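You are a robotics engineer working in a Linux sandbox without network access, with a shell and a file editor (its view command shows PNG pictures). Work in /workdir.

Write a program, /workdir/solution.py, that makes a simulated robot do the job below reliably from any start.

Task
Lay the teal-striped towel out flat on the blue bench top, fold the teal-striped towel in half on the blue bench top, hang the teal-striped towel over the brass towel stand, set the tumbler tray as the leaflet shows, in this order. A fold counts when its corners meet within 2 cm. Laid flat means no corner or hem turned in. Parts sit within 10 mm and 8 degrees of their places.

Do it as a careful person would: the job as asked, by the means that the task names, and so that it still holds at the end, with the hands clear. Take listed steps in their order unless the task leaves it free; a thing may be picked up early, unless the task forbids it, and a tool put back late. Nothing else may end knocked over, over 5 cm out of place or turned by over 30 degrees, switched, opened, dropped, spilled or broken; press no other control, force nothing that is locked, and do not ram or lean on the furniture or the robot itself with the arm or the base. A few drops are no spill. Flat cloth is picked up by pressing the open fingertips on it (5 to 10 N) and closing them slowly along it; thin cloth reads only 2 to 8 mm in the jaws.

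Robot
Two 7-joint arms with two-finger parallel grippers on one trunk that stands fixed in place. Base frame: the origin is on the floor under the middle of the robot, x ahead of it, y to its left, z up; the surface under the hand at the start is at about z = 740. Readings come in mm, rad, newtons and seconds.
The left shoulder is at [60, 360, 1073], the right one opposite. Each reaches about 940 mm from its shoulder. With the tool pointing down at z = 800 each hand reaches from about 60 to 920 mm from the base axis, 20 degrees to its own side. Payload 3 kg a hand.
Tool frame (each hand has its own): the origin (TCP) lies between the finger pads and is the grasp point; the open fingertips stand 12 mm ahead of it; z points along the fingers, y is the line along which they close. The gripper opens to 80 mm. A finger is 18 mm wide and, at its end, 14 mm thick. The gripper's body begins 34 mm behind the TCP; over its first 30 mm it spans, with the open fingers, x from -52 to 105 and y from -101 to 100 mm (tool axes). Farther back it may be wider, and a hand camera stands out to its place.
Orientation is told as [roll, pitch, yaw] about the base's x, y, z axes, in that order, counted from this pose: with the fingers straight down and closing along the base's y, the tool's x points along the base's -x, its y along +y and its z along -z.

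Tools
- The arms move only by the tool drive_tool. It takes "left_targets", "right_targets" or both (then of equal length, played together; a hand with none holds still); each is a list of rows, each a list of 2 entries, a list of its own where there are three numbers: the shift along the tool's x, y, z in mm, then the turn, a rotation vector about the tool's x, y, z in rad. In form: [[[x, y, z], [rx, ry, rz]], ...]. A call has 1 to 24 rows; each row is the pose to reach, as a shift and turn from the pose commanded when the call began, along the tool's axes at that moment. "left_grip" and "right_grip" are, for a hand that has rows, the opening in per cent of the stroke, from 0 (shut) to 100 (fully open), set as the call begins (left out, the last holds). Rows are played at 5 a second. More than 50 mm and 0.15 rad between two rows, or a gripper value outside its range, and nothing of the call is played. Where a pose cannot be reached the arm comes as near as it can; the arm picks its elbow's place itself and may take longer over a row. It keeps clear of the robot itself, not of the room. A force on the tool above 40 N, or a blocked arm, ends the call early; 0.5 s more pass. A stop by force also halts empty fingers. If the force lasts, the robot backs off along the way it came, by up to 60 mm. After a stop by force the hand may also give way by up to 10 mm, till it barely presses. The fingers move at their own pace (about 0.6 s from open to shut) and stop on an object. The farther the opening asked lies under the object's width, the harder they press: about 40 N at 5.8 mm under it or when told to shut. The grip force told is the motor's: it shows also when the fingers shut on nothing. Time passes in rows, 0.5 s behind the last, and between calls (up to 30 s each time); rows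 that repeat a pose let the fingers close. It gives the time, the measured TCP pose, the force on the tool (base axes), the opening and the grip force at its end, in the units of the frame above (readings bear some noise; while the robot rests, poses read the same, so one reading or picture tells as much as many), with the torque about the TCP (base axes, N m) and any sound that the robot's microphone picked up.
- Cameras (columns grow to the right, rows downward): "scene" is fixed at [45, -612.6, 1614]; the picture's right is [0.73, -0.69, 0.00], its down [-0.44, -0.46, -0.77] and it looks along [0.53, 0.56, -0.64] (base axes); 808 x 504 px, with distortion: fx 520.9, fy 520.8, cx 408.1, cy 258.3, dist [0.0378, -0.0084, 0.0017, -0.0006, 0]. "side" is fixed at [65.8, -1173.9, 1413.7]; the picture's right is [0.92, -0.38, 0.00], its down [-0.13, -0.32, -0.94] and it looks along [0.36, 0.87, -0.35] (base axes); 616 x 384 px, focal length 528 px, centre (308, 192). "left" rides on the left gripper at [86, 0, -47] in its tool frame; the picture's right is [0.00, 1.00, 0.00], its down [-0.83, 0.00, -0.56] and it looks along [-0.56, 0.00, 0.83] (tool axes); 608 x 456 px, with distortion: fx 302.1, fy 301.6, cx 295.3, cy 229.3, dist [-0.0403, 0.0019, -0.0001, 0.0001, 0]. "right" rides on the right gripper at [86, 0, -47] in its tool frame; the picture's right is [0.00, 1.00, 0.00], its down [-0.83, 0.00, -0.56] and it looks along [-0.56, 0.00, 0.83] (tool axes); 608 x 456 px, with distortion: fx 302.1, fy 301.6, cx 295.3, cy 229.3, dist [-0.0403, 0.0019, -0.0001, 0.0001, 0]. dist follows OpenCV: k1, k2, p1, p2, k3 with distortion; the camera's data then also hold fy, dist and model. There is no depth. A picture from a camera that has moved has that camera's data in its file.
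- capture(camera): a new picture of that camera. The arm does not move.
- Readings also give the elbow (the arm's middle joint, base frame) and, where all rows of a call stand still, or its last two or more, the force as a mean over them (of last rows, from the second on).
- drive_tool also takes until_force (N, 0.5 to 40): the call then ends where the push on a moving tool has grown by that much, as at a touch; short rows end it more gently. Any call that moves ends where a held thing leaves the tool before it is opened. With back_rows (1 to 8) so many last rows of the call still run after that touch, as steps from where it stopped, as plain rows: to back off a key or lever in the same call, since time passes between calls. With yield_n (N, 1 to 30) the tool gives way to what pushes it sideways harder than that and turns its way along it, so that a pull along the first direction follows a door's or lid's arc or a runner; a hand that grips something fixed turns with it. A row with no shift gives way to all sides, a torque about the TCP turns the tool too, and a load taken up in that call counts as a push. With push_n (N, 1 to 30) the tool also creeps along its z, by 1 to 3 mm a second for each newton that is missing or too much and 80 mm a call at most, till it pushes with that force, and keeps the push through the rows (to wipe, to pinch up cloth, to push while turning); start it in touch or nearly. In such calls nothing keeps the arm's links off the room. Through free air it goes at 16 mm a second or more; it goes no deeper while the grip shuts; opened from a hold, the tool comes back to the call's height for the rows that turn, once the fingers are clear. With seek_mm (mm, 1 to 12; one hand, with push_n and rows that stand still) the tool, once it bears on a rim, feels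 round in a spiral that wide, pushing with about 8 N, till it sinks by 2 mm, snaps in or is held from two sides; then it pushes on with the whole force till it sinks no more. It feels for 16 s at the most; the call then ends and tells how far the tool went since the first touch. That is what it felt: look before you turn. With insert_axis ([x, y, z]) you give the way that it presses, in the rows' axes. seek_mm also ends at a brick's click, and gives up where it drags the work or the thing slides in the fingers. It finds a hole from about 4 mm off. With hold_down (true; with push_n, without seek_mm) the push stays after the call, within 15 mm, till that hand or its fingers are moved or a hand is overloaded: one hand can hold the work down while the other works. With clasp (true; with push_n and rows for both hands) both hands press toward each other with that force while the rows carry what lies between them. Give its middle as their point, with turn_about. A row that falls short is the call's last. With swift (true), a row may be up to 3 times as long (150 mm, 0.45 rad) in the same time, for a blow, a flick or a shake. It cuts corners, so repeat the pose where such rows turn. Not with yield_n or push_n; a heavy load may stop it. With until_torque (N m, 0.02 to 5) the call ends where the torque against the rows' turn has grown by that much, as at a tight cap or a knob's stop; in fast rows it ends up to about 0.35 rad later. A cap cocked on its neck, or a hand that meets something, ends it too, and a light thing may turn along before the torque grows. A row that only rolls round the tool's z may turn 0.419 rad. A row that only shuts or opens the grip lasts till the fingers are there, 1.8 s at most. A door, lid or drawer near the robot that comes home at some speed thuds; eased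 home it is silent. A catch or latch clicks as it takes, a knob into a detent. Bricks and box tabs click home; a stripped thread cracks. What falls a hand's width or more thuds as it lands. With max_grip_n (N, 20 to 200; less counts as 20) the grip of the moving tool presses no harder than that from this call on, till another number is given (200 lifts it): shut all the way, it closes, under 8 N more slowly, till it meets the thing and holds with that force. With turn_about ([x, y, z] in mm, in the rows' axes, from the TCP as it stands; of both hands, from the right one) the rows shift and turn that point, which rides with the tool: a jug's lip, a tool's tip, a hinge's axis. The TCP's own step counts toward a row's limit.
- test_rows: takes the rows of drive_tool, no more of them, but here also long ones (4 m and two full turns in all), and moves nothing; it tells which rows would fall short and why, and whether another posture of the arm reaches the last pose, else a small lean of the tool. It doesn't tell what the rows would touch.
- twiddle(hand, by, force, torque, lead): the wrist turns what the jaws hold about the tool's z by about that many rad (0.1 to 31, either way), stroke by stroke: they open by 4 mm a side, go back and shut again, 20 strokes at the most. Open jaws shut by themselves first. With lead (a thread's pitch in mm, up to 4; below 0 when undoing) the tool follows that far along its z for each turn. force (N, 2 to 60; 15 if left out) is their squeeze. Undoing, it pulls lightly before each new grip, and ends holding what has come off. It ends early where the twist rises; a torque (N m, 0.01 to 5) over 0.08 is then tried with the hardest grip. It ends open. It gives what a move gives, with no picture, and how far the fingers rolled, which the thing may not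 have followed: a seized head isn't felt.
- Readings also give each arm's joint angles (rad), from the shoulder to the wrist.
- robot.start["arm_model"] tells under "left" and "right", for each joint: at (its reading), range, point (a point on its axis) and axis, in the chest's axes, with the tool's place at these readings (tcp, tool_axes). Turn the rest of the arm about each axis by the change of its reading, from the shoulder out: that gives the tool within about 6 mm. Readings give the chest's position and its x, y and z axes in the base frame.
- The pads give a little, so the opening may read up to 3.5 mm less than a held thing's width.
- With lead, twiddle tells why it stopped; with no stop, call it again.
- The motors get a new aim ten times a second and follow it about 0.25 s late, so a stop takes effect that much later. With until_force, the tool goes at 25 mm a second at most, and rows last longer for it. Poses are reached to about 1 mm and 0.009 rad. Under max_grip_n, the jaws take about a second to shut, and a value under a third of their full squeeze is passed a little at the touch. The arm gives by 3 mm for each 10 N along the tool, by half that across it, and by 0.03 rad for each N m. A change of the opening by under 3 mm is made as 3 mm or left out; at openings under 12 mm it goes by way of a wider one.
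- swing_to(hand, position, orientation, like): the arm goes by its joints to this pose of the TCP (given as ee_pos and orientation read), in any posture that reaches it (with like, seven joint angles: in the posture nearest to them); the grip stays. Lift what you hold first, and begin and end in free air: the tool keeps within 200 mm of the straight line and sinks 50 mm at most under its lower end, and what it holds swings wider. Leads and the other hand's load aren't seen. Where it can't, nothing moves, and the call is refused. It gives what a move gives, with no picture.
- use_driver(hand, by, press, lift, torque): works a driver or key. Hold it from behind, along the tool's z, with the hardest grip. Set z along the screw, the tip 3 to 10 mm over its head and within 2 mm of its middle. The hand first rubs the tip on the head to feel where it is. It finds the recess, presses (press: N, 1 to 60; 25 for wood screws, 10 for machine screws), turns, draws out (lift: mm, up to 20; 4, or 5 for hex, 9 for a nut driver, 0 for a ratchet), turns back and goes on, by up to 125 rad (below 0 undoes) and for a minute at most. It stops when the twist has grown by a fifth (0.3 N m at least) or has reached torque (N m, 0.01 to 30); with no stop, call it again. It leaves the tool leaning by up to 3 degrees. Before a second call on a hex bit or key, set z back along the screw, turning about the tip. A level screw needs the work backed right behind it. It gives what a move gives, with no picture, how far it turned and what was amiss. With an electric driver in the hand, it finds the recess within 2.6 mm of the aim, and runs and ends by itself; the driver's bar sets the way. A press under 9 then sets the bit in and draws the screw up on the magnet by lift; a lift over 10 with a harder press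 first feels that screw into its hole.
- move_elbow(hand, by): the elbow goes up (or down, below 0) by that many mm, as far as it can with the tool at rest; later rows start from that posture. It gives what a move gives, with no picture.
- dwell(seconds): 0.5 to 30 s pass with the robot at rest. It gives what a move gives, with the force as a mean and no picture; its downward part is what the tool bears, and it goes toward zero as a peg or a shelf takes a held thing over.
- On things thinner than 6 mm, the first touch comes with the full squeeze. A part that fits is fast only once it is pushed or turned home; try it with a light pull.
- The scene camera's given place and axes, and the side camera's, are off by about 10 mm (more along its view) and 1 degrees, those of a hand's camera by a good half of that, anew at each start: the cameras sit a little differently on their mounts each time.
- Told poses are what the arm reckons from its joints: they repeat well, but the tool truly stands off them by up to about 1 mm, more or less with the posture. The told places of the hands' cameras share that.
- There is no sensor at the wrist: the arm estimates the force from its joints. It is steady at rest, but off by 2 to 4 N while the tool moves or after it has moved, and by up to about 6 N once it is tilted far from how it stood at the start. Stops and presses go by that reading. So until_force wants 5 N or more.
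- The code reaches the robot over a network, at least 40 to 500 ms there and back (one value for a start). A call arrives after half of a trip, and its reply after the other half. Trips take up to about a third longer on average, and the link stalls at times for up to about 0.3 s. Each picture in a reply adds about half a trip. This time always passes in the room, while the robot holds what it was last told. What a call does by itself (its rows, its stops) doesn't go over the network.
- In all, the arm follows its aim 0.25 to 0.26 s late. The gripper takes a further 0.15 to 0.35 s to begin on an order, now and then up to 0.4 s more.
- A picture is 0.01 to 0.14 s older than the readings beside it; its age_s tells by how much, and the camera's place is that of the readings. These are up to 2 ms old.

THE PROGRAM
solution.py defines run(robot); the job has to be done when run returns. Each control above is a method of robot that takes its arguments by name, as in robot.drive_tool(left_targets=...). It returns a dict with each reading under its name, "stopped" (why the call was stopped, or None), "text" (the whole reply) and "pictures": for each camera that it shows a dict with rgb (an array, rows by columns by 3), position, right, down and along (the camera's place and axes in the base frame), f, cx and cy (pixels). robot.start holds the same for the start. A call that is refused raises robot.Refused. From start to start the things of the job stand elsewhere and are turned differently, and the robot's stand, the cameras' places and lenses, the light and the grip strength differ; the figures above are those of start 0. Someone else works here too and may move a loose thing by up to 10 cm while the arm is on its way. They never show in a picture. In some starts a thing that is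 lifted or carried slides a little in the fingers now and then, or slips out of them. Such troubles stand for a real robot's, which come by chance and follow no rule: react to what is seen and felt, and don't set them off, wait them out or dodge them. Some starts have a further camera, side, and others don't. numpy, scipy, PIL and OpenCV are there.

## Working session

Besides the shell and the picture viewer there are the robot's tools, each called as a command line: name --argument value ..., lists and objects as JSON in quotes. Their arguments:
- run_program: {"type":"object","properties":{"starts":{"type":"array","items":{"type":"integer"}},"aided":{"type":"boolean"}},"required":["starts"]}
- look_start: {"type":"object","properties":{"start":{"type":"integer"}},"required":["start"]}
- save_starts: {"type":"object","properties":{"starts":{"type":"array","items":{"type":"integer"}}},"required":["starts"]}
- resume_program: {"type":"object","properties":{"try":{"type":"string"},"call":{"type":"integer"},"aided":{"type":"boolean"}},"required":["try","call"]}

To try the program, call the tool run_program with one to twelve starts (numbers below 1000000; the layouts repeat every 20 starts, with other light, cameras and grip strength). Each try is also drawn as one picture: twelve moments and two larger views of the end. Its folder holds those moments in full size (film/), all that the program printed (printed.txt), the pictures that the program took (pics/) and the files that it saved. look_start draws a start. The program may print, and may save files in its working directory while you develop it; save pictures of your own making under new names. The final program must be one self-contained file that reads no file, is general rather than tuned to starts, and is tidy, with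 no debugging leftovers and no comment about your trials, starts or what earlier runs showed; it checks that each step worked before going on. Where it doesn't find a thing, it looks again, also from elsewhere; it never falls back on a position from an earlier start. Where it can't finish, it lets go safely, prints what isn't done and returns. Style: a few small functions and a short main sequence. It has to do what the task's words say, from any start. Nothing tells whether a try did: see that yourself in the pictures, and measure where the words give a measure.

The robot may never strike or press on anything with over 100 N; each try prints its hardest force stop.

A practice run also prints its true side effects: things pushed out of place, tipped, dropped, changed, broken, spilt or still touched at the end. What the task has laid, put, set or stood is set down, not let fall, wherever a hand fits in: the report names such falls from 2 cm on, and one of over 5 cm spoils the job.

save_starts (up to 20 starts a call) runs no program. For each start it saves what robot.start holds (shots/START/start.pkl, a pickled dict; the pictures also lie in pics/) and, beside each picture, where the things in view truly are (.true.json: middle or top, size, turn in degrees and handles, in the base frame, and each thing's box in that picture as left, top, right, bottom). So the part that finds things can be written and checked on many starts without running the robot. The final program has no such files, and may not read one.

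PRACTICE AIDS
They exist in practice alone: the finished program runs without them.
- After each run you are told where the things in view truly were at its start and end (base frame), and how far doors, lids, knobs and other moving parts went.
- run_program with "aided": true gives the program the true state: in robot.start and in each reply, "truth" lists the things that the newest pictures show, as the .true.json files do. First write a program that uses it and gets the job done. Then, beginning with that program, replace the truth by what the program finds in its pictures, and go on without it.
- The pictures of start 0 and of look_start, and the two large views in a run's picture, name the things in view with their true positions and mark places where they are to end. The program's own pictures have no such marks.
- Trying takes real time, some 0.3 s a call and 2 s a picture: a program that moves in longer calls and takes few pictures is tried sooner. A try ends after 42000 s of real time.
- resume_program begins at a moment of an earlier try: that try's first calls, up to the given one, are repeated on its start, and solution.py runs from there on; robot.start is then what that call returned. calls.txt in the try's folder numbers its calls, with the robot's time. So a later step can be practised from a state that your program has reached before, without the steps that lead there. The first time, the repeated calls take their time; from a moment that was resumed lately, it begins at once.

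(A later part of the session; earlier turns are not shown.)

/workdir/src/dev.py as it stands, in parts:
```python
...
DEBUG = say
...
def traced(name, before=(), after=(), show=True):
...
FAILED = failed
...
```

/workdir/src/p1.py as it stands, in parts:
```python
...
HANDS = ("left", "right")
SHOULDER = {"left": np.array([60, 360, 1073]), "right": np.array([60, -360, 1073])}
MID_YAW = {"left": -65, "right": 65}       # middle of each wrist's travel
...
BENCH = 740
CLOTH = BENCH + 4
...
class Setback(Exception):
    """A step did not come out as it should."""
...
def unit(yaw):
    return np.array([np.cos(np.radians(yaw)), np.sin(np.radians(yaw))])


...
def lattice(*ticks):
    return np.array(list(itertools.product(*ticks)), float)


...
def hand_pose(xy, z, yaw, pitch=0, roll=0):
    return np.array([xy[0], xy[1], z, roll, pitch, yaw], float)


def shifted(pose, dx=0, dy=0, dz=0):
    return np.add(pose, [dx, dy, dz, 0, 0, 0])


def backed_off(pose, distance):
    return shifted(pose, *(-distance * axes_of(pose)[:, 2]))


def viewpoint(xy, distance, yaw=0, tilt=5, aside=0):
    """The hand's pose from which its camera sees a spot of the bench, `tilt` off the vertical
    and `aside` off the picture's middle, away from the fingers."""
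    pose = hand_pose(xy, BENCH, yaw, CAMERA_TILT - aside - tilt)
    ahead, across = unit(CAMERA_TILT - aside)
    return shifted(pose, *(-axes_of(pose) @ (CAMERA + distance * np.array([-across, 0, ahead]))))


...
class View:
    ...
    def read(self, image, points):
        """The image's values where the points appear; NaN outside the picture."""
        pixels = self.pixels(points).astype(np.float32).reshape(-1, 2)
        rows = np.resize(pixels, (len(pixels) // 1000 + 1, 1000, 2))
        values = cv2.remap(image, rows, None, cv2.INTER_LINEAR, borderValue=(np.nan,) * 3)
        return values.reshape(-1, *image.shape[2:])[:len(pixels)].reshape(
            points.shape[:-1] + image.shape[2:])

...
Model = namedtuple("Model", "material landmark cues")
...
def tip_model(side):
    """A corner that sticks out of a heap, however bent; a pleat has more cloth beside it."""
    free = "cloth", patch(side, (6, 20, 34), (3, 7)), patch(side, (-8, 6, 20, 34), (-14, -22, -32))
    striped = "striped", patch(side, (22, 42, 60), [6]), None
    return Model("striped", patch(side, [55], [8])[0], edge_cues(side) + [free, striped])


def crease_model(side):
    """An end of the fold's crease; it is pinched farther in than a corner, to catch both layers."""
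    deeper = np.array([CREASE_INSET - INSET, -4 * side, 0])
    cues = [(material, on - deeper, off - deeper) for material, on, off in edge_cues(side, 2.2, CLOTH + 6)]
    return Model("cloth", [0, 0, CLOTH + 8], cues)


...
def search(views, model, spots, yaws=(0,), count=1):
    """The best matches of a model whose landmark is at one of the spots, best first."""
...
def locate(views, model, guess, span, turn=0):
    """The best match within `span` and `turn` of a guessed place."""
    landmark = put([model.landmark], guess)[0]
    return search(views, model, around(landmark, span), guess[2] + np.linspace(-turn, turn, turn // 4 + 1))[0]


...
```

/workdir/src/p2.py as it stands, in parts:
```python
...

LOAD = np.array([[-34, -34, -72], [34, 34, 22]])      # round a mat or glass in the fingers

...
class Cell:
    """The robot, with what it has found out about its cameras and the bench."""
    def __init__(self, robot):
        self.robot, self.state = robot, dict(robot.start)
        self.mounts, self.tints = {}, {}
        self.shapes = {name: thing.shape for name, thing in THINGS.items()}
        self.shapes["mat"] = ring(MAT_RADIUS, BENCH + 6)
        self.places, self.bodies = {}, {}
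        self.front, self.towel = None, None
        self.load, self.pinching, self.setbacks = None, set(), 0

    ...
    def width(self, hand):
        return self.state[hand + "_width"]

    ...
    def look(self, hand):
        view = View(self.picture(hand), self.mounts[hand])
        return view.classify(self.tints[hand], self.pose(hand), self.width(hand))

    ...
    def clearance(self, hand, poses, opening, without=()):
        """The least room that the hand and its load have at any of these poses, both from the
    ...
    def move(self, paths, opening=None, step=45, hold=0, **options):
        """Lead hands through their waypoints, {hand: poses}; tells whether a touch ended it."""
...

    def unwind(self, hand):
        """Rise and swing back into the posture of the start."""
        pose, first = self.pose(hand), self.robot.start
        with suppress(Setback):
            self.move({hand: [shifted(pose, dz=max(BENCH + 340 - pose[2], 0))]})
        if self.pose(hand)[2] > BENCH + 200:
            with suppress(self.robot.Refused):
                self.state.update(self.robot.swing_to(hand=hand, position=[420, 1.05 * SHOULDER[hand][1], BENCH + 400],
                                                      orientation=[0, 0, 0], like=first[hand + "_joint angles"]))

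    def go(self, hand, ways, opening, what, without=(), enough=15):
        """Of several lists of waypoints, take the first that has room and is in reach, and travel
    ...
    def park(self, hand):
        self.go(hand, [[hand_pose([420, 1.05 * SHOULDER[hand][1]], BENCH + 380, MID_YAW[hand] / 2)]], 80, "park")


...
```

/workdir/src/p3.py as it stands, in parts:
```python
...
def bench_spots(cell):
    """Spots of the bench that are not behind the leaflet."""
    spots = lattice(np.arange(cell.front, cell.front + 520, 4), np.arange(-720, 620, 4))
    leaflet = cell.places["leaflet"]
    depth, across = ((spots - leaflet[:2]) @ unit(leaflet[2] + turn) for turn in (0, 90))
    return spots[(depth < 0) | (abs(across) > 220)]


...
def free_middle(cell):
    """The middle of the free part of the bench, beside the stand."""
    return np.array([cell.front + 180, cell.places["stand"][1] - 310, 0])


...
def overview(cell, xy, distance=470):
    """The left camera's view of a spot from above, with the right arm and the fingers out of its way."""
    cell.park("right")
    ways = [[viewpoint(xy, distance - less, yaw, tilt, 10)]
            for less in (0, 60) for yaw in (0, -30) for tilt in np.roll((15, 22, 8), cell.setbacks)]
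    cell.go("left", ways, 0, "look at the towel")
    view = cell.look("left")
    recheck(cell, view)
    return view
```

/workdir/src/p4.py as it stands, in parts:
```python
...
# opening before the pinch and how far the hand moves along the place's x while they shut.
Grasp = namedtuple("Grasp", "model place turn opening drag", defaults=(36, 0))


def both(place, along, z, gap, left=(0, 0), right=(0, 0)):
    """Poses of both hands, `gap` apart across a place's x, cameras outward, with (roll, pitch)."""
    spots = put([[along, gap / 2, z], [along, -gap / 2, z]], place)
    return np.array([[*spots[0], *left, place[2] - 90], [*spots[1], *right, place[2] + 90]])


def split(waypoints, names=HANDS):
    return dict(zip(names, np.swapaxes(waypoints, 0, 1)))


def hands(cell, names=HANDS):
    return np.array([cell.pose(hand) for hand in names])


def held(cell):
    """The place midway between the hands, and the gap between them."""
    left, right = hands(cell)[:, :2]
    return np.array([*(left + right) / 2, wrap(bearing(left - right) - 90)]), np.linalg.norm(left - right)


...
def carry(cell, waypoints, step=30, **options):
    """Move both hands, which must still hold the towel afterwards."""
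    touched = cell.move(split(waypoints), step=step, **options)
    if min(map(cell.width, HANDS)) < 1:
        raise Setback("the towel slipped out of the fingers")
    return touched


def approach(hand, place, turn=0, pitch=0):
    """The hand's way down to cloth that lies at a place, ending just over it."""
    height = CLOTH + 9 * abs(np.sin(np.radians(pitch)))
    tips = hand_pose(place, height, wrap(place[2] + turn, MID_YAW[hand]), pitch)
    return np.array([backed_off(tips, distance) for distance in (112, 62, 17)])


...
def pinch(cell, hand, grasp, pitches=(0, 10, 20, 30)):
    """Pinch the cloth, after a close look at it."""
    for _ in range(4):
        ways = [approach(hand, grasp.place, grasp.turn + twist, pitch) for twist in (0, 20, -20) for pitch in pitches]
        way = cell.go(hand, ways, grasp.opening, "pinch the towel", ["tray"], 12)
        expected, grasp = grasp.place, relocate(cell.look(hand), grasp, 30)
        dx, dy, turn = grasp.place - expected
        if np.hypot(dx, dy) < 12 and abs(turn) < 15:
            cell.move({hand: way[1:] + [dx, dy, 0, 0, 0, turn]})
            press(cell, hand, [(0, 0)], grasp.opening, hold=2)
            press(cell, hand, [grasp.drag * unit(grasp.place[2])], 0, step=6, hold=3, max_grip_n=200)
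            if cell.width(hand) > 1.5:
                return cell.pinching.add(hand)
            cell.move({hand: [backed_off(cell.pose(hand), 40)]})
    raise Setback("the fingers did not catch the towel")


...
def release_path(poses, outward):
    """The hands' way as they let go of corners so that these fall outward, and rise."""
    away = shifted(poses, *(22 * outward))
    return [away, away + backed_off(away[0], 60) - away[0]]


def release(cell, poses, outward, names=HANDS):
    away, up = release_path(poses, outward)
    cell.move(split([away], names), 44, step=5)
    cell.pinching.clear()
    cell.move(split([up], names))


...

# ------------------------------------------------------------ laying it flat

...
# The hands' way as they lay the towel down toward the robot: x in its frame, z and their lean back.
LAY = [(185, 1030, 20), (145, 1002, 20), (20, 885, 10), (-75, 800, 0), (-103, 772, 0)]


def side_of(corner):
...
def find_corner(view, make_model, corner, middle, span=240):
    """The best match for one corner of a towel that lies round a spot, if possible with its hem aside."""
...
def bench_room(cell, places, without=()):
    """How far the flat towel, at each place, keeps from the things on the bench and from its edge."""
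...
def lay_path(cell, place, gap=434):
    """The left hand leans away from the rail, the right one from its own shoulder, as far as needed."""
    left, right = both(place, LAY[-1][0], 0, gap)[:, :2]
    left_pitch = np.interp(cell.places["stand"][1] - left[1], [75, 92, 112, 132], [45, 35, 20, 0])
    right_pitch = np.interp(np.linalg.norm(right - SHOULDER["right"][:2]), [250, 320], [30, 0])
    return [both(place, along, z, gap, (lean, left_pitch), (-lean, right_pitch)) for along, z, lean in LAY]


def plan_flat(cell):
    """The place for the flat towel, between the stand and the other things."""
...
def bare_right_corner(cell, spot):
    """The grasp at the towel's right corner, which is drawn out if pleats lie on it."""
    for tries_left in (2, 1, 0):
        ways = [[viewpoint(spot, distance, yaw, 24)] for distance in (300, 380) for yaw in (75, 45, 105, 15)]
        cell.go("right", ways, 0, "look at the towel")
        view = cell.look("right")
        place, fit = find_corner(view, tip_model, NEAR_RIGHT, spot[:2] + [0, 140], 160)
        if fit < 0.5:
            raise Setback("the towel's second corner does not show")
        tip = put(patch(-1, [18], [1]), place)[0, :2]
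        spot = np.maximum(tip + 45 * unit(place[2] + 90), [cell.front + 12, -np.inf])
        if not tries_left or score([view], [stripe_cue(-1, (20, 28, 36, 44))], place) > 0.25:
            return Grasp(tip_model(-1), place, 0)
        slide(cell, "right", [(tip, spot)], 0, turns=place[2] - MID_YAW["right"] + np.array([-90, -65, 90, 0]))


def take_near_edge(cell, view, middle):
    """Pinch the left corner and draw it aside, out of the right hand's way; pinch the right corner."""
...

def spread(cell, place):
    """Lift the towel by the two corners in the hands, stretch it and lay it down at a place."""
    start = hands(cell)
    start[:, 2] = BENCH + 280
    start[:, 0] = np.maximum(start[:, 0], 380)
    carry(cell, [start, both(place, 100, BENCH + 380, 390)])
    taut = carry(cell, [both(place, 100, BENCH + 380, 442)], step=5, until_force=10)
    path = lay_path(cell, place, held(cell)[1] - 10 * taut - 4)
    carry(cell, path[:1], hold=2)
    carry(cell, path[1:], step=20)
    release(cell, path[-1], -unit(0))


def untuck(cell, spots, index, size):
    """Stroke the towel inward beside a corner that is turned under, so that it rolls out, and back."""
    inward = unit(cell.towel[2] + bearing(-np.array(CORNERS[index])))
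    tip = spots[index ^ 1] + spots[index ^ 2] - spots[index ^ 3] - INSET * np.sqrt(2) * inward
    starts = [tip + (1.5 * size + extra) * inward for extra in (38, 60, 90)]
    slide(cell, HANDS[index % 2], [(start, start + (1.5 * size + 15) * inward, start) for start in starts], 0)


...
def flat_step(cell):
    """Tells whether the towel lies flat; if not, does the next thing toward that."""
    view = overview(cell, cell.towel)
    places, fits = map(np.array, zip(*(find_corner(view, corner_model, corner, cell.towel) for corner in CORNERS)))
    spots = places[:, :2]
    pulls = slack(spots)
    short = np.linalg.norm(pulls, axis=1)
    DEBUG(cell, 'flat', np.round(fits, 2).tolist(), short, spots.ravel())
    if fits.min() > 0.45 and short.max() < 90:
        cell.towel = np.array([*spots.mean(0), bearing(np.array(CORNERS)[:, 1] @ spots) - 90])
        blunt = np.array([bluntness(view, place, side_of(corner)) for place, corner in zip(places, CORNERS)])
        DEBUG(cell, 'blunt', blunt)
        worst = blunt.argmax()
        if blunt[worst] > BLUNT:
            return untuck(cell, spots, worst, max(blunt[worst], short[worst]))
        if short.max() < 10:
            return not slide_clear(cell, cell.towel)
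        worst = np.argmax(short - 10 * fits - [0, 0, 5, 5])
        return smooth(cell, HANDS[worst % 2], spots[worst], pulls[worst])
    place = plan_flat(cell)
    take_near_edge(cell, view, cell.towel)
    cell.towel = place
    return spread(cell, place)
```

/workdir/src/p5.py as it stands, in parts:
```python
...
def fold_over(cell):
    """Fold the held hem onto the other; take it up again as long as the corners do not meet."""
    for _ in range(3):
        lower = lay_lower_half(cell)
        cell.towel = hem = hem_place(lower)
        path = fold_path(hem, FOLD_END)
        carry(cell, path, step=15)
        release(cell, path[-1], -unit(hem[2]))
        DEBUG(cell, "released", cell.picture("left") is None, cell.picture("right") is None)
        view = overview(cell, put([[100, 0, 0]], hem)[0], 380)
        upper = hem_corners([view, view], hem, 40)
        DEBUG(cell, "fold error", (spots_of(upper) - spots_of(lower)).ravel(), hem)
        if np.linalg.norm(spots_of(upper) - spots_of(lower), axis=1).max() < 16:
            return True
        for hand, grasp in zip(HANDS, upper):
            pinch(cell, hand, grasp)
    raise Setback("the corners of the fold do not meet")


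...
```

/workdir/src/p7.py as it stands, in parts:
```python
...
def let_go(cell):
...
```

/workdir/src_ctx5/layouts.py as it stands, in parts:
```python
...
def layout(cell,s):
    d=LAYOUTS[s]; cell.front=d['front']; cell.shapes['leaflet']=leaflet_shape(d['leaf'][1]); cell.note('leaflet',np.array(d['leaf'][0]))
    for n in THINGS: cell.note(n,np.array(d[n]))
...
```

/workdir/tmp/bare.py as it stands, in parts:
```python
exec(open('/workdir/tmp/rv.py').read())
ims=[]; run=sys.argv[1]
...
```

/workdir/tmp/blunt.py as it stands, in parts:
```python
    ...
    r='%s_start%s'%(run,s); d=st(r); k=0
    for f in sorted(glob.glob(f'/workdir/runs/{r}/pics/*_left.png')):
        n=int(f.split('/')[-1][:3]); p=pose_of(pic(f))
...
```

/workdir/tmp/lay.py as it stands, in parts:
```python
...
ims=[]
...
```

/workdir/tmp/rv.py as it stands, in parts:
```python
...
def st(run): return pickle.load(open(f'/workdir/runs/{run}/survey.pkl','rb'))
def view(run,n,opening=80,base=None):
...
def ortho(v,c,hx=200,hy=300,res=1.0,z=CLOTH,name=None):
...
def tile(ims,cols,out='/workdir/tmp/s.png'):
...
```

```bash
cd /workdir && grep -v "no reach" runs/044_start3/log.txt | cut -c1-900; grep "no reach" runs/044_start3/log.txt | cut -c1-200 | sort | uniq -c | head
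```

```text
[  1.9] left [ 0.43 -0.32  0.15  2.22  0.14  1.37  0.55]
[  1.9] right [ 0.1  -0.63 -0.12  2.54 -0.08  1.23 -0.54]
[  1.9] {'at': [0.08849, -0.24749, 0.0761, 1.98217, 0.02199, 1.40621, 0.15987], 'range': [[-2.86234, 2.86234], [-1.72788, 1.72788], [-2.86234, 2.86234], [0.10472, 3.03687], [-2.86234, 2.86234], [-0.57596, 3.12414], [-3.64774, 2.07694]], 'point': [[60.0, -360.0, 0.0], [60.0, -360.0, 0.0], [-17.1, -366.8, 306.4], [61.8, -353.5, 326.5], [448.9, -289.8, 345.0], [448.9, -289.8, 345.0], [535.7, -275.5, 238.0]], 'axis': [[0.0, 0.0, 1.0], [-0.0884, 0.9961, 0.0], [-0.244, -0.0216, 0.9695], [-0.1616, 0.9867, -0.0186], [0.974, 0.1564, -0.1638], [-0.1581, 0.9874, 0.0031], [-0.0006, 0.0031, -1.0]], 'slides': [False, False, False, False, False, False, False], 'tcp': [535.7, -275.2, 138.0], 'tool_axes': [[-1.0, 0.0012, 0.0006], [0.0012, 1.0, 0.0031], [-0.0006, 0.0031, -1.0]]}
[  1.9] 0 hang [508. 411.  -1.] ['l6 other arm 5/0.8', 'l6 other arm 5/0.8', 'l6 other arm 5/0.8']
[  1.9] 0 flat [436. 121.   0.] 11.273209990972163 [-6.]
[  1.9] 1 hang [609. 411.  -0.] ['l6 other arm 5/0.8|r6 other arm 12/0.1', 'l6 other arm 5/0.8|r6 other arm 12/0.1', 'l6 other arm 5/0.8|r6 other arm 12/0.1']
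[  1.9] 1 flat [554. 121.   0.] 10.081729404690062 [-58.]
[  1.9] 2 hang [559. 360.  -0.] ['l6 other arm 6/0.8', 'l6 other arm 6/0.8', 'l6 other arm 6/0.8']
[  1.9] 2 flat [496.  40.   0.] 10.050468085051499 [27.]
[  1.9] 3 hang [710. 410.  -0.] ['l6 the arm is s 37/4.7|r6 other arm 71/0.6', 'l6 the arm is s 37/4.7|r6 other arm 71/0.6', 'l6 the arm is s 37/4.7|r6 other arm 71/0.6']
[  1.9] 3 flat [644.  95.   0.] 11.829781995463062 [28.]
[  1.9] 4 hang [560. 459.   0.] ['ok', 'ok', 'ok']
[  1.9] 4 flat [494. 129.   0.] 10.709084698482863 [31.]
[  1.9] 5 hang [457. 260.  -1.] ['l6 other arm 6/0.9|r7 other arm 161/0.0', 'l6 other arm 6/0.9|r7 other arm 161/0.0', 'l6 other arm 6/0.9|r7 other arm 161/0.0']
[  1.9] 5 flat [478. -55.   0.] 8.845011785410962 [-39.]
[  1.9] 6 hang [458. 262.  -1.] ['l6 other arm 6/0.9', 'l6 other arm 6/0.9', 'l6 other arm 6/0.9']
[  1.9] 6 flat there is no room to lay the towel out
[  1.9] 7 hang [507. 360.  -1.] ['l6 other arm 6/0.8|r6 other arm 15/0.1', 'l6 other arm 6/0.8|r6 other arm 15/0.1', 'l6 other arm 6/0.8|r6 other arm 15/0.1']
[  1.9] 7 flat [446.  35.   0.] 10.940730393465815 [29.]
[  1.9] 8 hang [456. 361.  -1.] ['l6 other arm 6/0.8', 'l6 other arm 6/0.8', 'l6 other arm 6/0.8']
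[  1.9] 8 flat [436.  41.   0.] 10.568128681222396 [33.]
[  1.9] 9 hang [463. 460.   2.] ['ok', 'ok', 'ok']
[  1.9] 9 flat [446. 170.   0.] 8.234382565465268 [-19.]
[  1.9] 10 hang [461. 262.  -0.] ['l6 other arm 6/0.9', 'l6 other arm 6/0.9', 'l6 other arm 6/0.9']
[  1.9] 10 flat [476. -63.   0.] 9.867927013599672 [28.]
[  1.9] 11 hang [457. 461.  -2.] ['l6 other arm 5/0.7|r8 other arm 137/0.0', 'l6 other arm 5/0.7|r8 other arm 137/0.0', 'l6 other arm 5/0.7|r8 other arm 138/0.0']
[  1.9] 11 flat [416. 171.   0.] 11.191658115686895 [11.]
[  1.9] 12 hang [559. 460.  -0.] ['l6 other arm 6/0.8', 'l6 other arm 6/0.8', 'l6 other arm 6/0.8']
[  1.9] 12 flat [486. 140.   0.] 11.524570842388654 [13.]
[  1.9] 13 hang [609. 411.  -0.] ['l6 other arm 5/0.8|r6 other arm 12/0.1', 'l6 other arm 5/0.8|r6 other arm 12/0.1', 'l6 other arm 5/0.8|r6 other arm 12/0.1']
[  1.9] 13 flat [548. 101.   0.] 10.5567637316066 [25.]
[  1.9] 14 hang [609. 410.  -0.] ['l6 other arm 5/0.8', 'l6 other arm 5/0.8', 'l6 other arm 5/0.8']
[  1.9] 14 flat [546.  80.   0.] 12.59397235609781 [31.]
[  1.9] 15 hang [557. 360.  -0.] ['l6 other arm 6/0.8', 'l6 other arm 6/0.8', 'l6 other arm 6/0.8']
[  1.9] 15 flat [486.  70.   0.] 9.688659082497287 [-2.]
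[  1.9] 16 hang [508. 411.  -1.] ['l6 other arm 6/0.8|r6 other arm 15/0.1', 'l6 other arm 6/0.8|r6 other arm 15/0.1', 'l6 other arm 6/0.8|r6 other arm 15/0.1']
[  1.9] 16 flat [446. 121.   0.] 10.282581519290483 [26.]
[  1.9] 17 hang [561. 456.   1.] ['ok', 'ok', 'ok']
[  1.9] 17 flat [496. 161.   0.] 8.039374834399808 [-39.]
[  1.9] 18 hang [507. 411.  -1.] ['l6 other arm 5/0.8', 'l6 other arm 5/0.8', 'l6 other arm 5/0.8']
[  1.9] 18 flat [446.  96.   0.] 12.842290218241928 [28.]
[  1.9] 19 hang [457. 310.  -1.] ['l6 other arm 6/0.8|r6 other arm 12/0.1', 'l6 other arm 6/0.8|r6 other arm 12/0.1', 'l6 other arm 6/0.8|r6 other arm 12/0.1']
[  1.9] 19 flat [466.  -4.   0.] 11.863711537978034 [26.]
```

```bash
cd /workdir && cat > tmp/plan.py <<'EOF'
import pickle,time,glob
exec(''.join(open(f).read() for f in sorted(glob.glob('/workdir/src/p[1-9].py'))+['/workdir/src/layouts.py']))
np.set_printoptions(precision=0,suppress=True,linewidth=200)
class R: start={}
def mk(s):
    c=Cell(R); layout(c,s); c.reaches=lambda p:True
    return c
def who(c,h,poses,opening=20,without=('tray',)):
    out=[]
    for p in poses:
        best=(99,'')
        for n in c.bodies:
            if n in without: continue
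            r=c.clearance(h,[p],opening,[m for m in c.bodies if m!=n])
            best=min(best,(r,n))
        sv=c.bodies; c.bodies={'x':np.array([[9e3,0,0]])}; r=c.clearance(h,[p],opening); c.bodies=sv
        if r<=best[0]+1e-6: best=(r,'sh')
        out.append('%s%d'%(best[1][:2],best[0]))
    return ' '.join(out)
EOF
cat > tmp/a.py <<'EOF'
exec(open('/workdir/tmp/plan.py').read())
c=mk(6)
for x in (390,420,450,480):
  for y in (-30,-45,-60,-80):
    pl=np.array([x,y,0.]); p=lay_path(c,pl); p=np.array(p+release_path(p[-1],-unit(0)))
    print(pl,bench_room(c,pl[None]),p[4,:,4],'L',who(c,'left',p[:,0]),' R',who(c,'right',p[:,1]))
EOF
python3 tmp/a.py; python3 tmp/lay.py 2>&1 | tail -3
```

```text
[390. -30.   0.] [27.] [45. 28.] L sh60 sh60 st25 st19 st12 st12 st55  R sh60 sh60 sh47 sh30 sh24 sh17 sh-3
[390. -45.   0.] [14.] [36. 30.] L sh60 sh60 st19 st20 st13 st13 st48  R sh60 sh60 sh44 sh27 sh22 sh14 sh-4
[390. -60.   0.] [-1.] [25. 30.] L sh60 sh60 st10 st20 st13 st13 st38  R sh60 sh60 sh40 sh23 sh17 sh9 sh-6
[390. -80.   0.] [-21.] [ 7. 30.] L sh60 sh60 st15 st19 st12 st14 st21  R sh60 sh60 sh36 sh17 ra8 sh4 sh-7
[420. -30.   0.] [3.] [45. 17.] L sh60 sh60 st25 st42 st21 st12 st55  R sh60 sh60 sh50 sh29 sh22 sh13 sh-3
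[420. -45.   0.] [-1.] [36. 19.] L sh60 sh60 st19 st42 st22 st13 st48  R sh60 sh60 sh49 ra26 sh20 sh12 sh-3
[420. -60.   0.] [-5.] [25. 21.] L sh60 sh60 st10 st42 st21 st13 st38  R sh60 sh60 sh47 ra15 ra17 sh10 sh-3
[420. -80.   0.] [-21.] [ 7. 24.] L sh60 sh60 st15 st18 st5 st9 st21  R sh60 sh60 sh45 ra3 ra3 ra3 sh-2
[450. -30.   0.] [-23.] [45.  5.] L sh60 sh60 st25 st47 st43 st27 sh60  R sh60 sh60 sh57 ra15 ra4 ra14 sh1
[450. -45.   0.] [-24.] [36.  7.] L sh60 sh60 st19 st48 st44 st27 st55  R sh60 sh60 sh55 ra16 ra0 sh14 sh0
[450. -60.   0.] [-27.] [25.  9.] L sh60 sh60 st10 st50 st44 st27 st46  R sh60 sh60 sh54 ra14 ra0 ra10 sh0
[450. -80.   0.] [-31.] [ 7. 11.] L sh60 sh60 st15 st21 st5 st4 st33  R le59 sh60 sh52 ra5 ra-3 ra-3 sh0
[480. -30.   0.] [-46.] [45.  0.] L sh60 sh60 st25 st47 sh60 st51 sh60  R le43 sh60 sh60 ra8 ra-12 ra-3 sh13
[480. -45.   0.] [-50.] [36.  0.] L sh60 sh60 st19 st48 sh60 st51 sh60  R le40 le59 sh60 ra8 ra-12 ra-9 ra8
[480. -60.   0.] [-53.] [25.  0.] L sh60 sh60 st9 st50 st49 st47 st56  R le37 le56 sh60 ra8 ra-18 ra-9 ra5
[480. -80.   0.] [-57.] [7. 0.] L sh60 sh60 st14 st23 st8 st6 st44  R le34 le52 sh60 ra7 ra-18 ra-10 ra6
    for s in LS:
             ^^
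NameError: name 'LS' is not defined
```

```bash
cd /workdir && cp -r src src_ctx6 && python3 - <<'EOF'
import re
p=open('src/p4.py').read()
p=p.replace("    return [away, away + backed_off(away[0], 60) - away[0]]\n","    return [away, shifted(away, dz=35)]\n") if "    return [away, away + backed_off(away[0], 60) - away[0]]\n" in p else print('NO')
open('src/p4.py','w').write(p)
EOF
grep -n "def release_path" -A5 src/p4.py; grep -n "def backed_off" -A3 src/p1.py
cat > tmp/a.py <<'EOF'
exec(open('/workdir/tmp/plan.py').read())
for s in range(20):
    c=mk(s); pl=plan_flat(c); p=lay_path(c,pl); p=np.array(p+release_path(p[-1],-unit(0)))
    print(s,pl,bench_room(c,pl[None]),bench_room(c,pl[None],['tray']),p[4,:,4],'L',who(c,'left',p[:,0]),' R',who(c,'right',p[:,1]))
EOF
python3 tmp/a.py
```

```text
95:def release_path(poses, outward):
96-    """The hands' way as they let go of corners so that these fall outward, and rise."""
97-    away = shifted(poses, *(22 * outward))
98-    return [away, shifted(away, dz=35)]
99-
100-
93:def backed_off(pose, distance):
94-    return shifted(pose, *(-distance * axes_of(pose)[:, 2]))
95-
96-
0 [436. 121.   0.] [-6.] [21.] [45.  0.] L sh60 st59 st24 st16 st12 st12 st12  R sh60 sh60 sh60 sh60 sh55 sh48 sh43
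1 [554. 121.   0.] [-58.] [26.] [45.  0.] L sh60 st59 st24 st26 st10 st10 st10  R sh60 sh60 sh60 sh60 sh60 sh60 sh60
2 [496.  40.   0.] [27.] [31.] [27.  0.] L sh60 sh60 st10 st23 st12 st12 st11  R sh60 sh60 sh60 sh60 sh55 sh46 sh42
3 [644.  95.   0.] [28.] [28.] [30.  0.] L sh60 sh60 st13 st20 st11 st11 st11  R sh60 sh60 sh60 sh60 sh60 sh60 sh60
4 [494. 129.   0.] [31.] [31.] [19.  0.] L sh60 sh60 st12 st20 st10 st10 st10  R sh60 sh60 sh60 sh60 sh60 sh60 sh60
5 [418. -30.   0.] [3.] [21.] [45. 18.] L sh60 st59 st23 st40 st19 st10 st11  R sh60 sh60 sh50 sh29 sh22 sh14 sh8
6 [394. -28.   0.] [26.] [26.] [45. 27.] L sh60 sh60 st23 st22 st10 st10 st11  R sh60 sh60 sh48 sh30 sh24 sh16 sh11
7 [446.  35.   0.] [29.] [29.] [23.  0.] L sh60 sh60 st10 st25 st13 st13 st13  R sh60 sh60 sh60 sh41 sh34 sh25 sh20
8 [416.  41.   0.] [33.] [33.] [27.  3.] L sh60 sh60 st11 sh35 st21 st14 st14  R sh60 sh60 sh54 sh33 sh26 sh19 sh13
9 [446. 170.   0.] [-19.] [-19.] [45.  0.] L sh60 sh60 st22 sh36 sh30 st14 sh13  R sh60 sh60 sh60 ra40 ra45 sh60 sh60
10 [476. -63.   0.] [28.] [28.] [23.  0.] L sh60 sh60 st9 st51 st43 st41 st44  R sh60 sh60 sh60 sh37 sh29 sh19 sh13
11 [436. 171.   0.] [11.] [11.] [45.  0.] L sh60 st58 st23 sh32 sh26 sh17 sh9  R sh60 sh60 sh60 ra33 ra38 ra45 sh60
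12 [486. 140.   0.] [13.] [13.] [27.  0.] L sh60 sh60 st11 st16 st12 st12 st12  R sh60 sh60 sh60 ra39 ra47 sh60 sh60
13 [548. 101.   0.] [25.] [25.] [34.  0.] L sh60 sh60 st17 st25 st13 st13 st13  R sh60 sh60 sh60 ra44 ra51 sh60 sh60
14 [546.  80.   0.] [31.] [31.] [19.  0.] L sh60 sh60 st12 st24 st12 st12 st12  R sh60 sh60 sh60 sh60 sh60 sh60 sh60
15 [486.  70.   0.] [-2.] [21.] [45.  0.] L sh60 st59 st24 st15 st9 st9 st10  R sh60 sh60 sh60 sh60 sh59 sh50 sh45
16 [446. 121.   0.] [26.] [26.] [45.  0.] L sh60 st59 st23 st23 st10 st10 st11  R sh60 sh60 sh60 sh60 sh59 sh51 sh47
17 [496. 161.   0.] [-39.] [26.] [43.  0.] L sh60 sh60 st22 st18 st8 st8 st8  R sh60 sh60 sh60 sh60 sh60 sh60 sh60
18 [446.  96.   0.] [28.] [28.] [30.  0.] L sh60 sh60 st13 st26 st14 st14 st14  R sh60 sh60 sh60 sh58 sh51 sh43 sh38
19 [446.  -4.   0.] [26.] [26.] [30.  2.] L sh60 sh60 st14 st49 st41 st26 st26  R sh60 sh60 sh57 ra33 sh26 sh17 sh11
```

```bash
cd /workdir && cat > tmp/a.py <<'EOF'
exec(open('/workdir/tmp/rv.py').read())
ims=[]
for s in (0,1,2,4,5,6,8,9,10,11,12,15):
    r='043_start%d'%s; d=st(r); v=view(r,7,80)
    im,to=ortho(v,[600,500],420,420,2.4,BENCH)
    for y in (500,600,700,800): cv2.line(im,to((200,y)),to((1000,y)),(0,0,255),1)
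    cv2.putText(im,'%d sy%d'%(s,d['places']['stand'][1]),(150,20),0,0.6,(0,255,255),2); ims.append(im)
tile(ims,4)
EOF
python3 tmp/a.py; grep -h "hangs" runs/043_*/log.txt | tr '\n' ' '; grep -h "^\[.*pinch" runs/043_*/log.txt | sed 's/  */ /g' | awk '{h=($2=="pinch")?$3:$4; n=split($0,a,"] "); if(h=="left"){split(a[3],b," ");printf "L%s ",b[1]} else {split(a[4],b," ");printf "R%s ",b[1]}}'
```

```text
[218.4] hangs 1.00 [224.9] hangs 1.00 [270.5] hangs 1.00 [276.9] hangs 1.00 [255.6] hangs 1.00 [264.5] hangs 0.95 [223.7] hangs 0.91 [231.0] hangs 0.91 [188.2] hangs 1.00 [193.2] hangs 1.00 [329.2] hangs 1.00 [338.6] hangs 1.00 [269.3] hangs 1.00 [274.8] hangs 1.00 [189.5] hangs 1.00 [194.4] hangs 1.00 [281.2] hangs 1.00 [287.4] hangs 1.00 L4.3 R4.3 L4.3 R4.1 L11.3 R10.4 L4.2 R4.4 L4.4 R4.2 L11.2 R13.3 L3.1 R4.8 R L4.4 R4.8 L12.2 R12.9 L3.2 R6.0 L4.2 R2.4 L5.6 R4.0 L10.6 R17.8 L11.4 R10.8 L13.0 R13.4 L4.0 R4.2 L8.4 R8.4 R R R R R R R R R R R R L10.4 R4.3 R R L8.2 R L7.7 L8.3 L5.9 L5.6 L6.2 L6.7 L8.2 L8.0 L6.6 R L4.1 R3.2 L4.4 R5.1 L11.0 R12.4 L3.8 R3.5 L4.3 R4.3 L11.3 R11.3 L7.2 R4.6 L5.9 R2.7 L4.4 R4.0 L12.3 R12.9 L3.8 R4.3 L4.2 R4.2 L11.5 R11.2 L3.8 R4.3 L4.1 R3.5 L12.2 R12.5 L5.5 R3.7 L5.9 R L5.9 R4.1 L10.7 R8.9 Traceback (most recent call last):
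  File "/workdir/tmp/a.py", line 4, in <module>
    r='043_start%d'%s; d=st(r); v=view(r,7,80)
                                  ~~~~^^^^^^^^
  File "<string>", line 12, in view
IndexError: list index out of range
```

View /workdir/tmp/s.png

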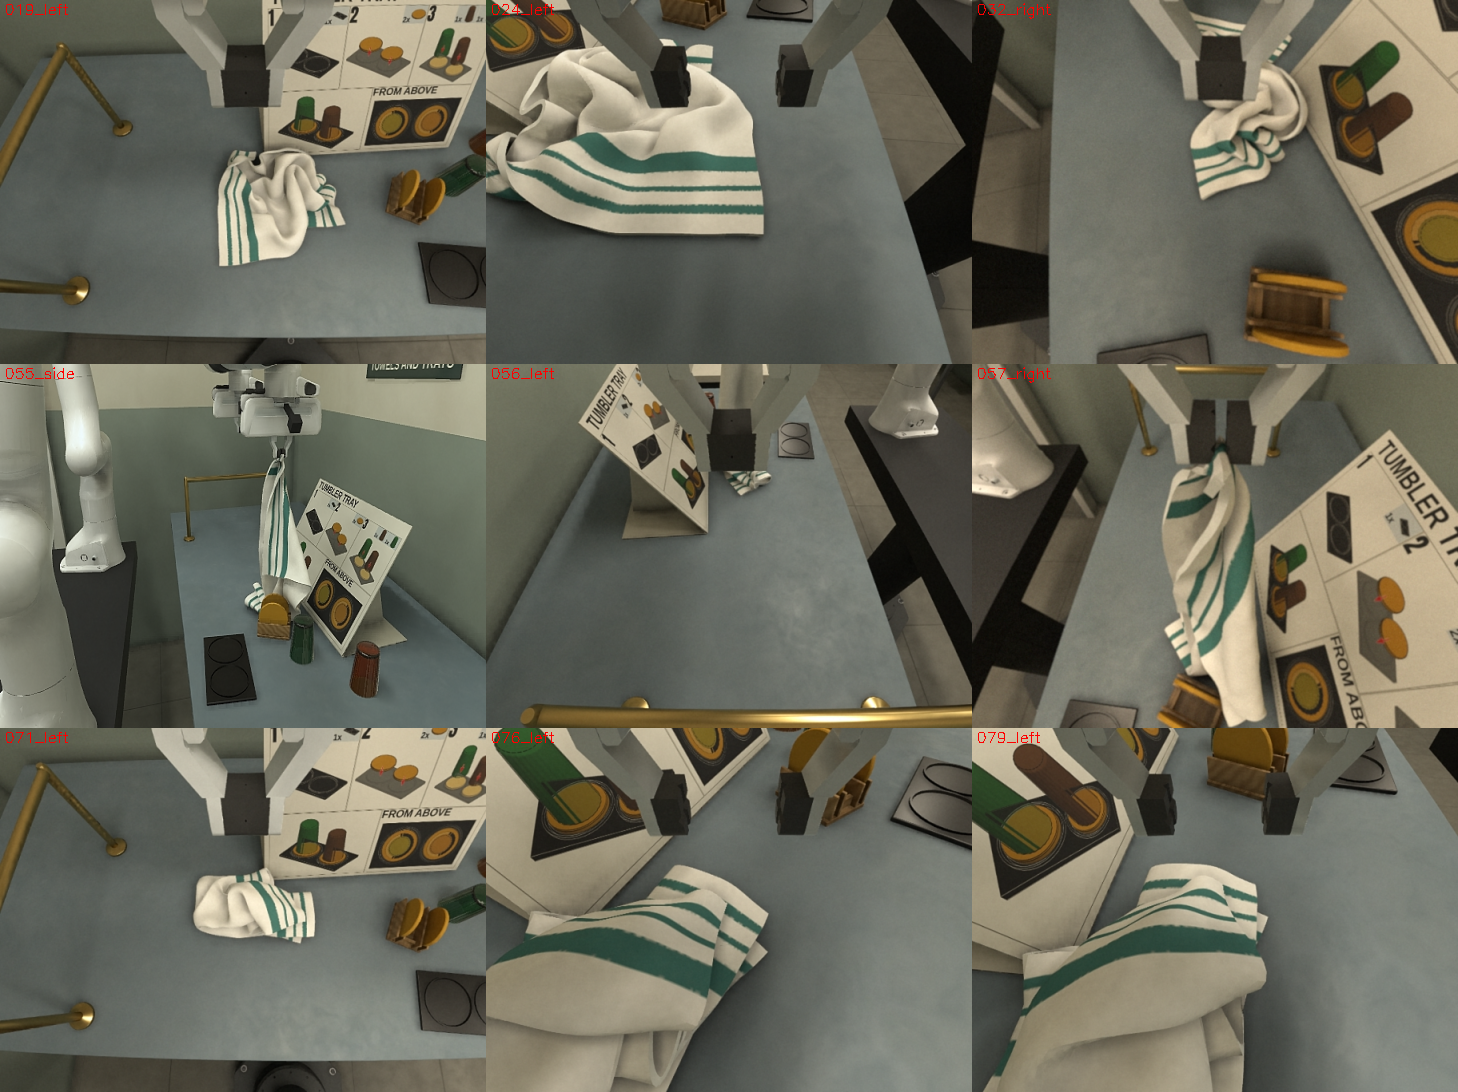

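```bash
cd /workdir && cat > tmp/a.py <<'EOF'
exec(open('/workdir/tmp/rv.py').read())
ims=[]
for s in (0,1,2,4,5,6,9,12):
    r='043_start%d'%s; d=st(r); n=int(sorted(glob.glob(f'/workdir/runs/{r}/pics/*_left.png'))[3].split('/')[-1][:3]); v=view(r,n,80)
    im,to=ortho(v,[600,500],420,420,2.8,BENCH)
    for y in (500,600,700,800): cv2.line(im,to((200,y)),to((1000,y)),(0,0,255),1)
    cv2.putText(im,'%d sy%d'%(s,d['places']['stand'][1]),(150,20),0,0.6,(0,255,255),2); ims.append(im)
tile(ims,4)
EOF
python3 tmp/a.py
```

```text
(no output)
```

View /workdir/tmp/s.png

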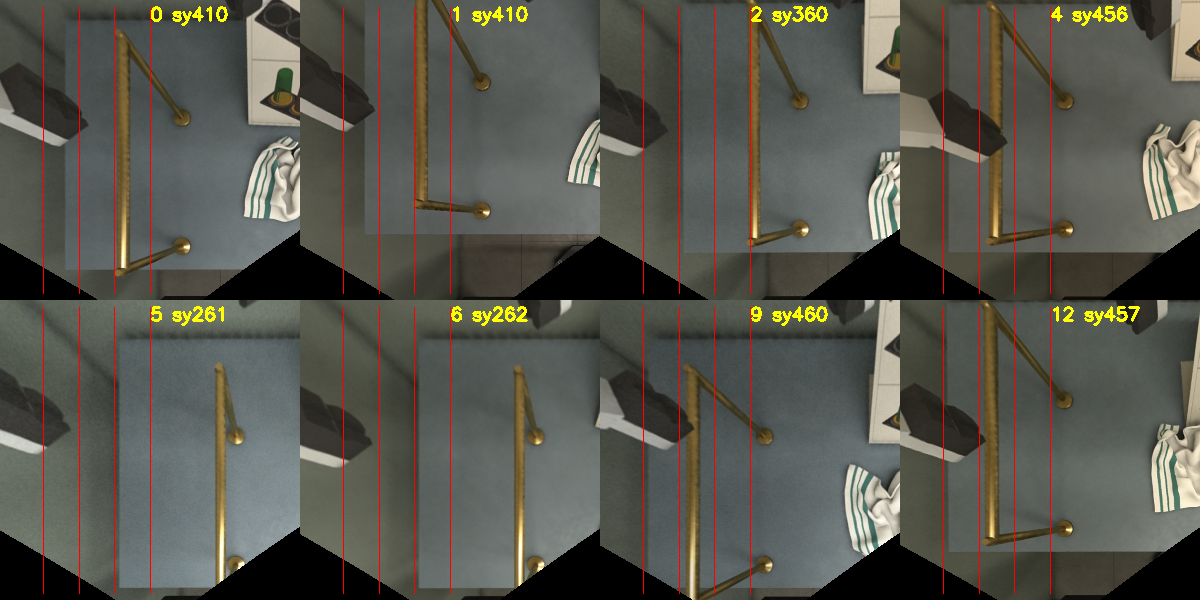

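```bash
cd /workdir
python3 - <<'EOF'
def sub(f,a,b,n=1):
    p=open(f).read(); assert p.count(a)>=1,(f,a); open(f,'w').write(p.replace(a,b) if n==0 else p.replace(a,b,n))
sub('src/p1.py','''SHOULDER = {''','''SIDE = {"left": 1, "right": -1}
SHOULDER = {''')
sub('src/p1.py','''def crease_model(side):''','''def end_model():
    """Any end that sticks out of a heap, against its x."""
    inside = lattice((-16, -8, 4, 20, 40), (-3, 3), [CLOTH])
    ahead = np.r_[lattice((-27, -34), range(-48, 49, 12), [CLOTH]), lattice([-12], (-28, 28), [CLOTH])]
    return Model("striped", [20, 0, CLOTH], [("cloth", inside, ahead)])


def crease_model(side):''')
sub('src/p2.py','''    def unwind(self, hand):
        """Rise and swing back into the posture of the start."""
        pose, first = self.pose(hand), self.robot.start
        with suppress(Setback):
            self.move({hand: [shifted(pose, dz=max(BENCH + 340 - pose[2], 0))]})
        if self.pose(hand)[2] > BENCH + 200:
            with suppress(self.robot.Refused):
                self.state.update(self.robot.swing_to(hand=hand, position=[420, 1.05 * SHOULDER[hand][1], BENCH + 400],
                                                      orientation=[0, 0, 0], like=first[hand + "_joint angles"]))
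''','''    def swing(self, hand, pose):
        """Go to a pose by the joints, into the arm's easy posture."""
        with suppress(self.robot.Refused):
            self.state.update(self.robot.swing_to(hand=hand, position=pose[:3].tolist(), like=EASY_POSTURE,
                                                  orientation=np.radians(pose[3:]).tolist()))

    def relax(self, hand):
        """Untwist an arm whose elbow has wandered."""
        DEBUG(self, "joints", hand, np.round(self.state[hand + "_joint angles"], 1).tolist())
        if abs(self.state[hand + "_joint angles"][2]) > 0.5:
            self.swing(hand, self.pose(hand))
            DEBUG(self, "relaxed", hand, np.round(self.state[hand + "_joint angles"], 1).tolist())

    def unwind(self, hand):
        pose = self.pose(hand)
        with suppress(Setback):
            self.move({hand: [shifted(pose, dz=max(BENCH + 340 - pose[2], 0))]})
        if self.pose(hand)[2] > BENCH + 200:
            self.swing(hand, PARKED[hand])
''')
sub('src/p2.py','''        self.go(hand, [[hand_pose([420, 1.05 * SHOULDER[hand][1]], BENCH + 380, MID_YAW[hand] / 2)]], 80, "park")
''','''        self.go(hand, [[PARKED[hand]]], 80, "park")
        self.relax(hand)
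''')
sub('src/p2.py','''LOAD = np''','''PARKED = {hand: hand_pose([420, 450 * SIDE[hand]], BENCH + 380, MID_YAW[hand] / 2) for hand in HANDS}
EASY_POSTURE = [0, -0.3, 0, 2.2, 0, 1.4, 0]
LOAD = np''')
sub('src/p3.py','''    view = cell.look("left")
    recheck''','''    cell.relax("left")
    view = cell.look("left")
    recheck''')
open('src/p3.py','a').write('''

def peek(cell, hand, xy):
    """A hand camera's close view of a spot, from that hand's side."""
    ways = [[viewpoint(xy, distance, -SIDE[hand] * yaw, 24)] for distance in (300, 380) for yaw in (75, 45, 105, 15)]
    cell.go(hand, ways, 0, "look at the towel")
    return cell.look(hand)
''')
sub('src/p4.py','''        ways = [[viewpoint(spot, distance, yaw, 24)] for distance in (300, 380) for yaw in (75, 45, 105, 15)]
        cell.go("right", ways, 0, "look at the towel")
        view = cell.look("right")
''','''        view = peek(cell, "right", spot)
''')
sub('src/p4.py','''            cell.move({hand: way[1:] + [dx, dy, 0, 0, 0, turn]})
''','''            cell.move({hand: way[1:2] + [dx, dy, 0, 0, 0, turn]})
            cell.move({hand: way[2:] + [dx, dy, 0, 0, 0, turn]}, step=5, until_force=10)
''')
sub('src/p4.py','''            cell.move({hand: [backed_off(cell.pose(hand), 40)]})
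    raise''','''            cell.move({hand: [backed_off(cell.pose(hand), 40)]}, grasp.opening)
    raise''')
sub('src/p4.py','for distance in (112, 62, 17)])','for distance in (112, 50, 17)])')
p=open('src/p4.py').read()
a=p.index('def release(cell'); b=p.index('# ------------------------------------------------------------ laying it flat')
p=p[:a]+'''def release(cell, outward, names=HANDS):
    away, up = release_path(hands(cell, names), outward)
    cell.move(split([away], names), 44, step=5)
    cell.pinching -= set(names)
    cell.move(split([up], names))


def trail(cell, hand):
    """Let the towel hang from one hand and lay it across the bench, its lowest corner first."""
    side, pose, cell.towel = SIDE[hand], cell.pose(hand), free_middle(cell)
    cell.park(HANDS[hand == "left"])
    lifted = hand_pose([max(pose[0], 380), pose[1]], max(pose[2], BENCH + 400), pose[5])
    way = [hand_pose(cell.towel[:2] + [0, side * y], BENCH + z, -90 * side, pitch) for y, z, pitch in TRAIL]
    cell.move({hand: [lifted, way[0]]}, step=30, hold=4)
    cell.move({hand: way[1:]}, step=20)


def lay_down(cell):
    """Lay what the hands hold of the towel on the free part of the bench, and let go of it."""
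    names = [hand for hand in HANDS if hand in cell.pinching and cell.width(hand) > 1]
    if not names:
        return
    if hands(cell, names)[:, 2].max() > BENCH + 120:
        if len(names) == 1:
            trail(cell, names[0])
        else:
            cell.towel = free_middle(cell)
            lifted = shifted(hands(cell), dz=max(BENCH + 400 - hands(cell)[:, 2].min(), 0))
            cell.move(split([lifted] + [both(cell.towel, along, BENCH + z, min(held(cell)[1], 300))
                                        for along, z in ((100, 400), (-50, 100))]), step=25)
    poses = hands(cell, names)
    poses[:, 2] = CLOTH + 28
    cell.move(split([poses], names), step=5, until_force=8)
    release(cell, -unit(0), names)


'''+p[b:]
p=p.replace('''defaults=(36, 0))
''','''defaults=(36, 0))
# One hand's way as it trails the towel toward its own side: y, height and the hand's pitch.
TRAIL = [(-130, 570, -45), (130, 300, -15), (160, 100, 0)]
''',1)
a=p.index('def spread(cell'); b=p.index('def untuck(')
p=p[:a]+'''def spread(cell, place, wider=np.zeros((2, 6))):
    """Lift the towel by the two corners in the hands, stretch it and lay it down at a place."""
    start = hands(cell)
    start[:, 2] = BENCH + 280
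    start[:, 0] = np.maximum(start[:, 0], 380)
    carry(cell, [start, both(place, 100, BENCH + 380, np.clip(held(cell)[1], 250, 390))])
    taut = carry(cell, [both(place, 100, BENCH + 380, 442) + wider], step=5, until_force=10)
    gap = held(cell)[1] - 10 * taut - 4
    if gap < 390:
        raise Setback("the hands do not hold the ends of a long edge")
    path = lay_path(cell, place, min(gap, 438)) + wider * (not taut)
    carry(cell, path[:1], hold=2)
    carry(cell, path[1:], step=20)


def take_end(cell, hand, yaw):
    """Pinch the end of the trailed towel that lies on this hand's side."""
    guess = np.array([*(cell.towel[:2] + [0, 110 * SIDE[hand]]), yaw])
    place, fit = locate([peek(cell, hand, guess)], end_model(), guess, 150, 48)
    if fit < 0.5:
        raise Setback("the towel's end does not show")
    pinch(cell, hand, Grasp(end_model(), place, 0, 44))


def unravel(cell, view, place):
    """Get a long edge of any heap into the hands. The lowest point of a hanging towel is a corner;
    when it hangs from that, the opposite corner; laid down by both, it bares the other two."""
    ends = search([view], end_model(), bench_spots(cell)[::3], range(0, 360, 20), 4)
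    ends = [end for end in np.roll(np.array([end.place for end in ends if end.score > 0.5]), cell.setbacks, 0)]
    if not ends:
        raise Setback("the towel was not found")
    DEBUG(cell, "ends", ends)
    pinch(cell, "left", Grasp(end_model(), ends[0], 0, 44))
    trail(cell, "left")
    lay_down(cell)
    cell.park("left")
    take_end(cell, "right", 90)
    trail(cell, "right")
    take_end(cell, "left", -90)
    spread(cell, place, DIAGONAL)
    release(cell, -unit(0), ["left"])
    corner, fit = find_corner(peek(cell, "left", place[:2] + [120, 60]), tip_model, FAR_LEFT, place + [120, -40, 0], 140)
    if fit < 0.5:
        raise Setback("the towel's far corner does not show")
    pinch(cell, "left", Grasp(tip_model(-1), corner, 0))


'''+p[b:]
p=p.replace('''(-103, 772, 0)]
''','''(-103, 772, 0)]
DIAGONAL = np.array([[0, 0, 0, 0, 0, 0], [60, -50, 100, 0, 0, 0]])     # added to it for opposite corners
''',1)
p=p.replace('''    take_near_edge(cell, view, cell.towel)
    cell.towel = place
    return spread(cell, place)
''','''    cell.lifts += 1
    if cell.lifts == 1 or cell.lifts % 2 and min(fits[:2]) > 0.7 and spots[0, 1] - spots[1, 1] > 300:
        take_near_edge(cell, view, cell.towel)
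    else:
        unravel(cell, view, place)
    cell.towel = place
    spread(cell, place)
    return release(cell, -unit(0))
''')
open('src/p4.py','w').write(p)
sub('src/p5.py','release(cell, path[-1], -unit(hem[2]))','release(cell, -unit(hem[2]))')
sub('src/p2.py','self.load, self.pinching, self.setbacks = None, set(), 0','self.load, self.pinching = None, set()\n        self.setbacks, self.lifts = 0, 0')
EOF
cat > src/t.py <<'EOF'
for n in 'plan_flat pinch slide release hem_shift plan_fold lay_down carry untuck smooth'.split(): traced(n)
traced('trail', after=('side',)); traced('spread', after=('side',))
def set_tray(cell): pass
def fold_step(cell): return True
def hang_step(cell): return True
def hangs(cell): return True
_survey = survey
def survey(cell):
    r = _survey(cell); cell.lifts = 1; return r
def persist1(cell):
    for _ in range(4):
        try:
            if flat_step(cell): break
        except Setback as e:
            FAILED(cell, e); cell.setbacks += 1; let_go(cell)
            if cell.setbacks >= 2: break
    return True
towel_steps = persist1
EOF
./make.sh src/dev.py src/t.py
```

```text
1588 solution.py
```

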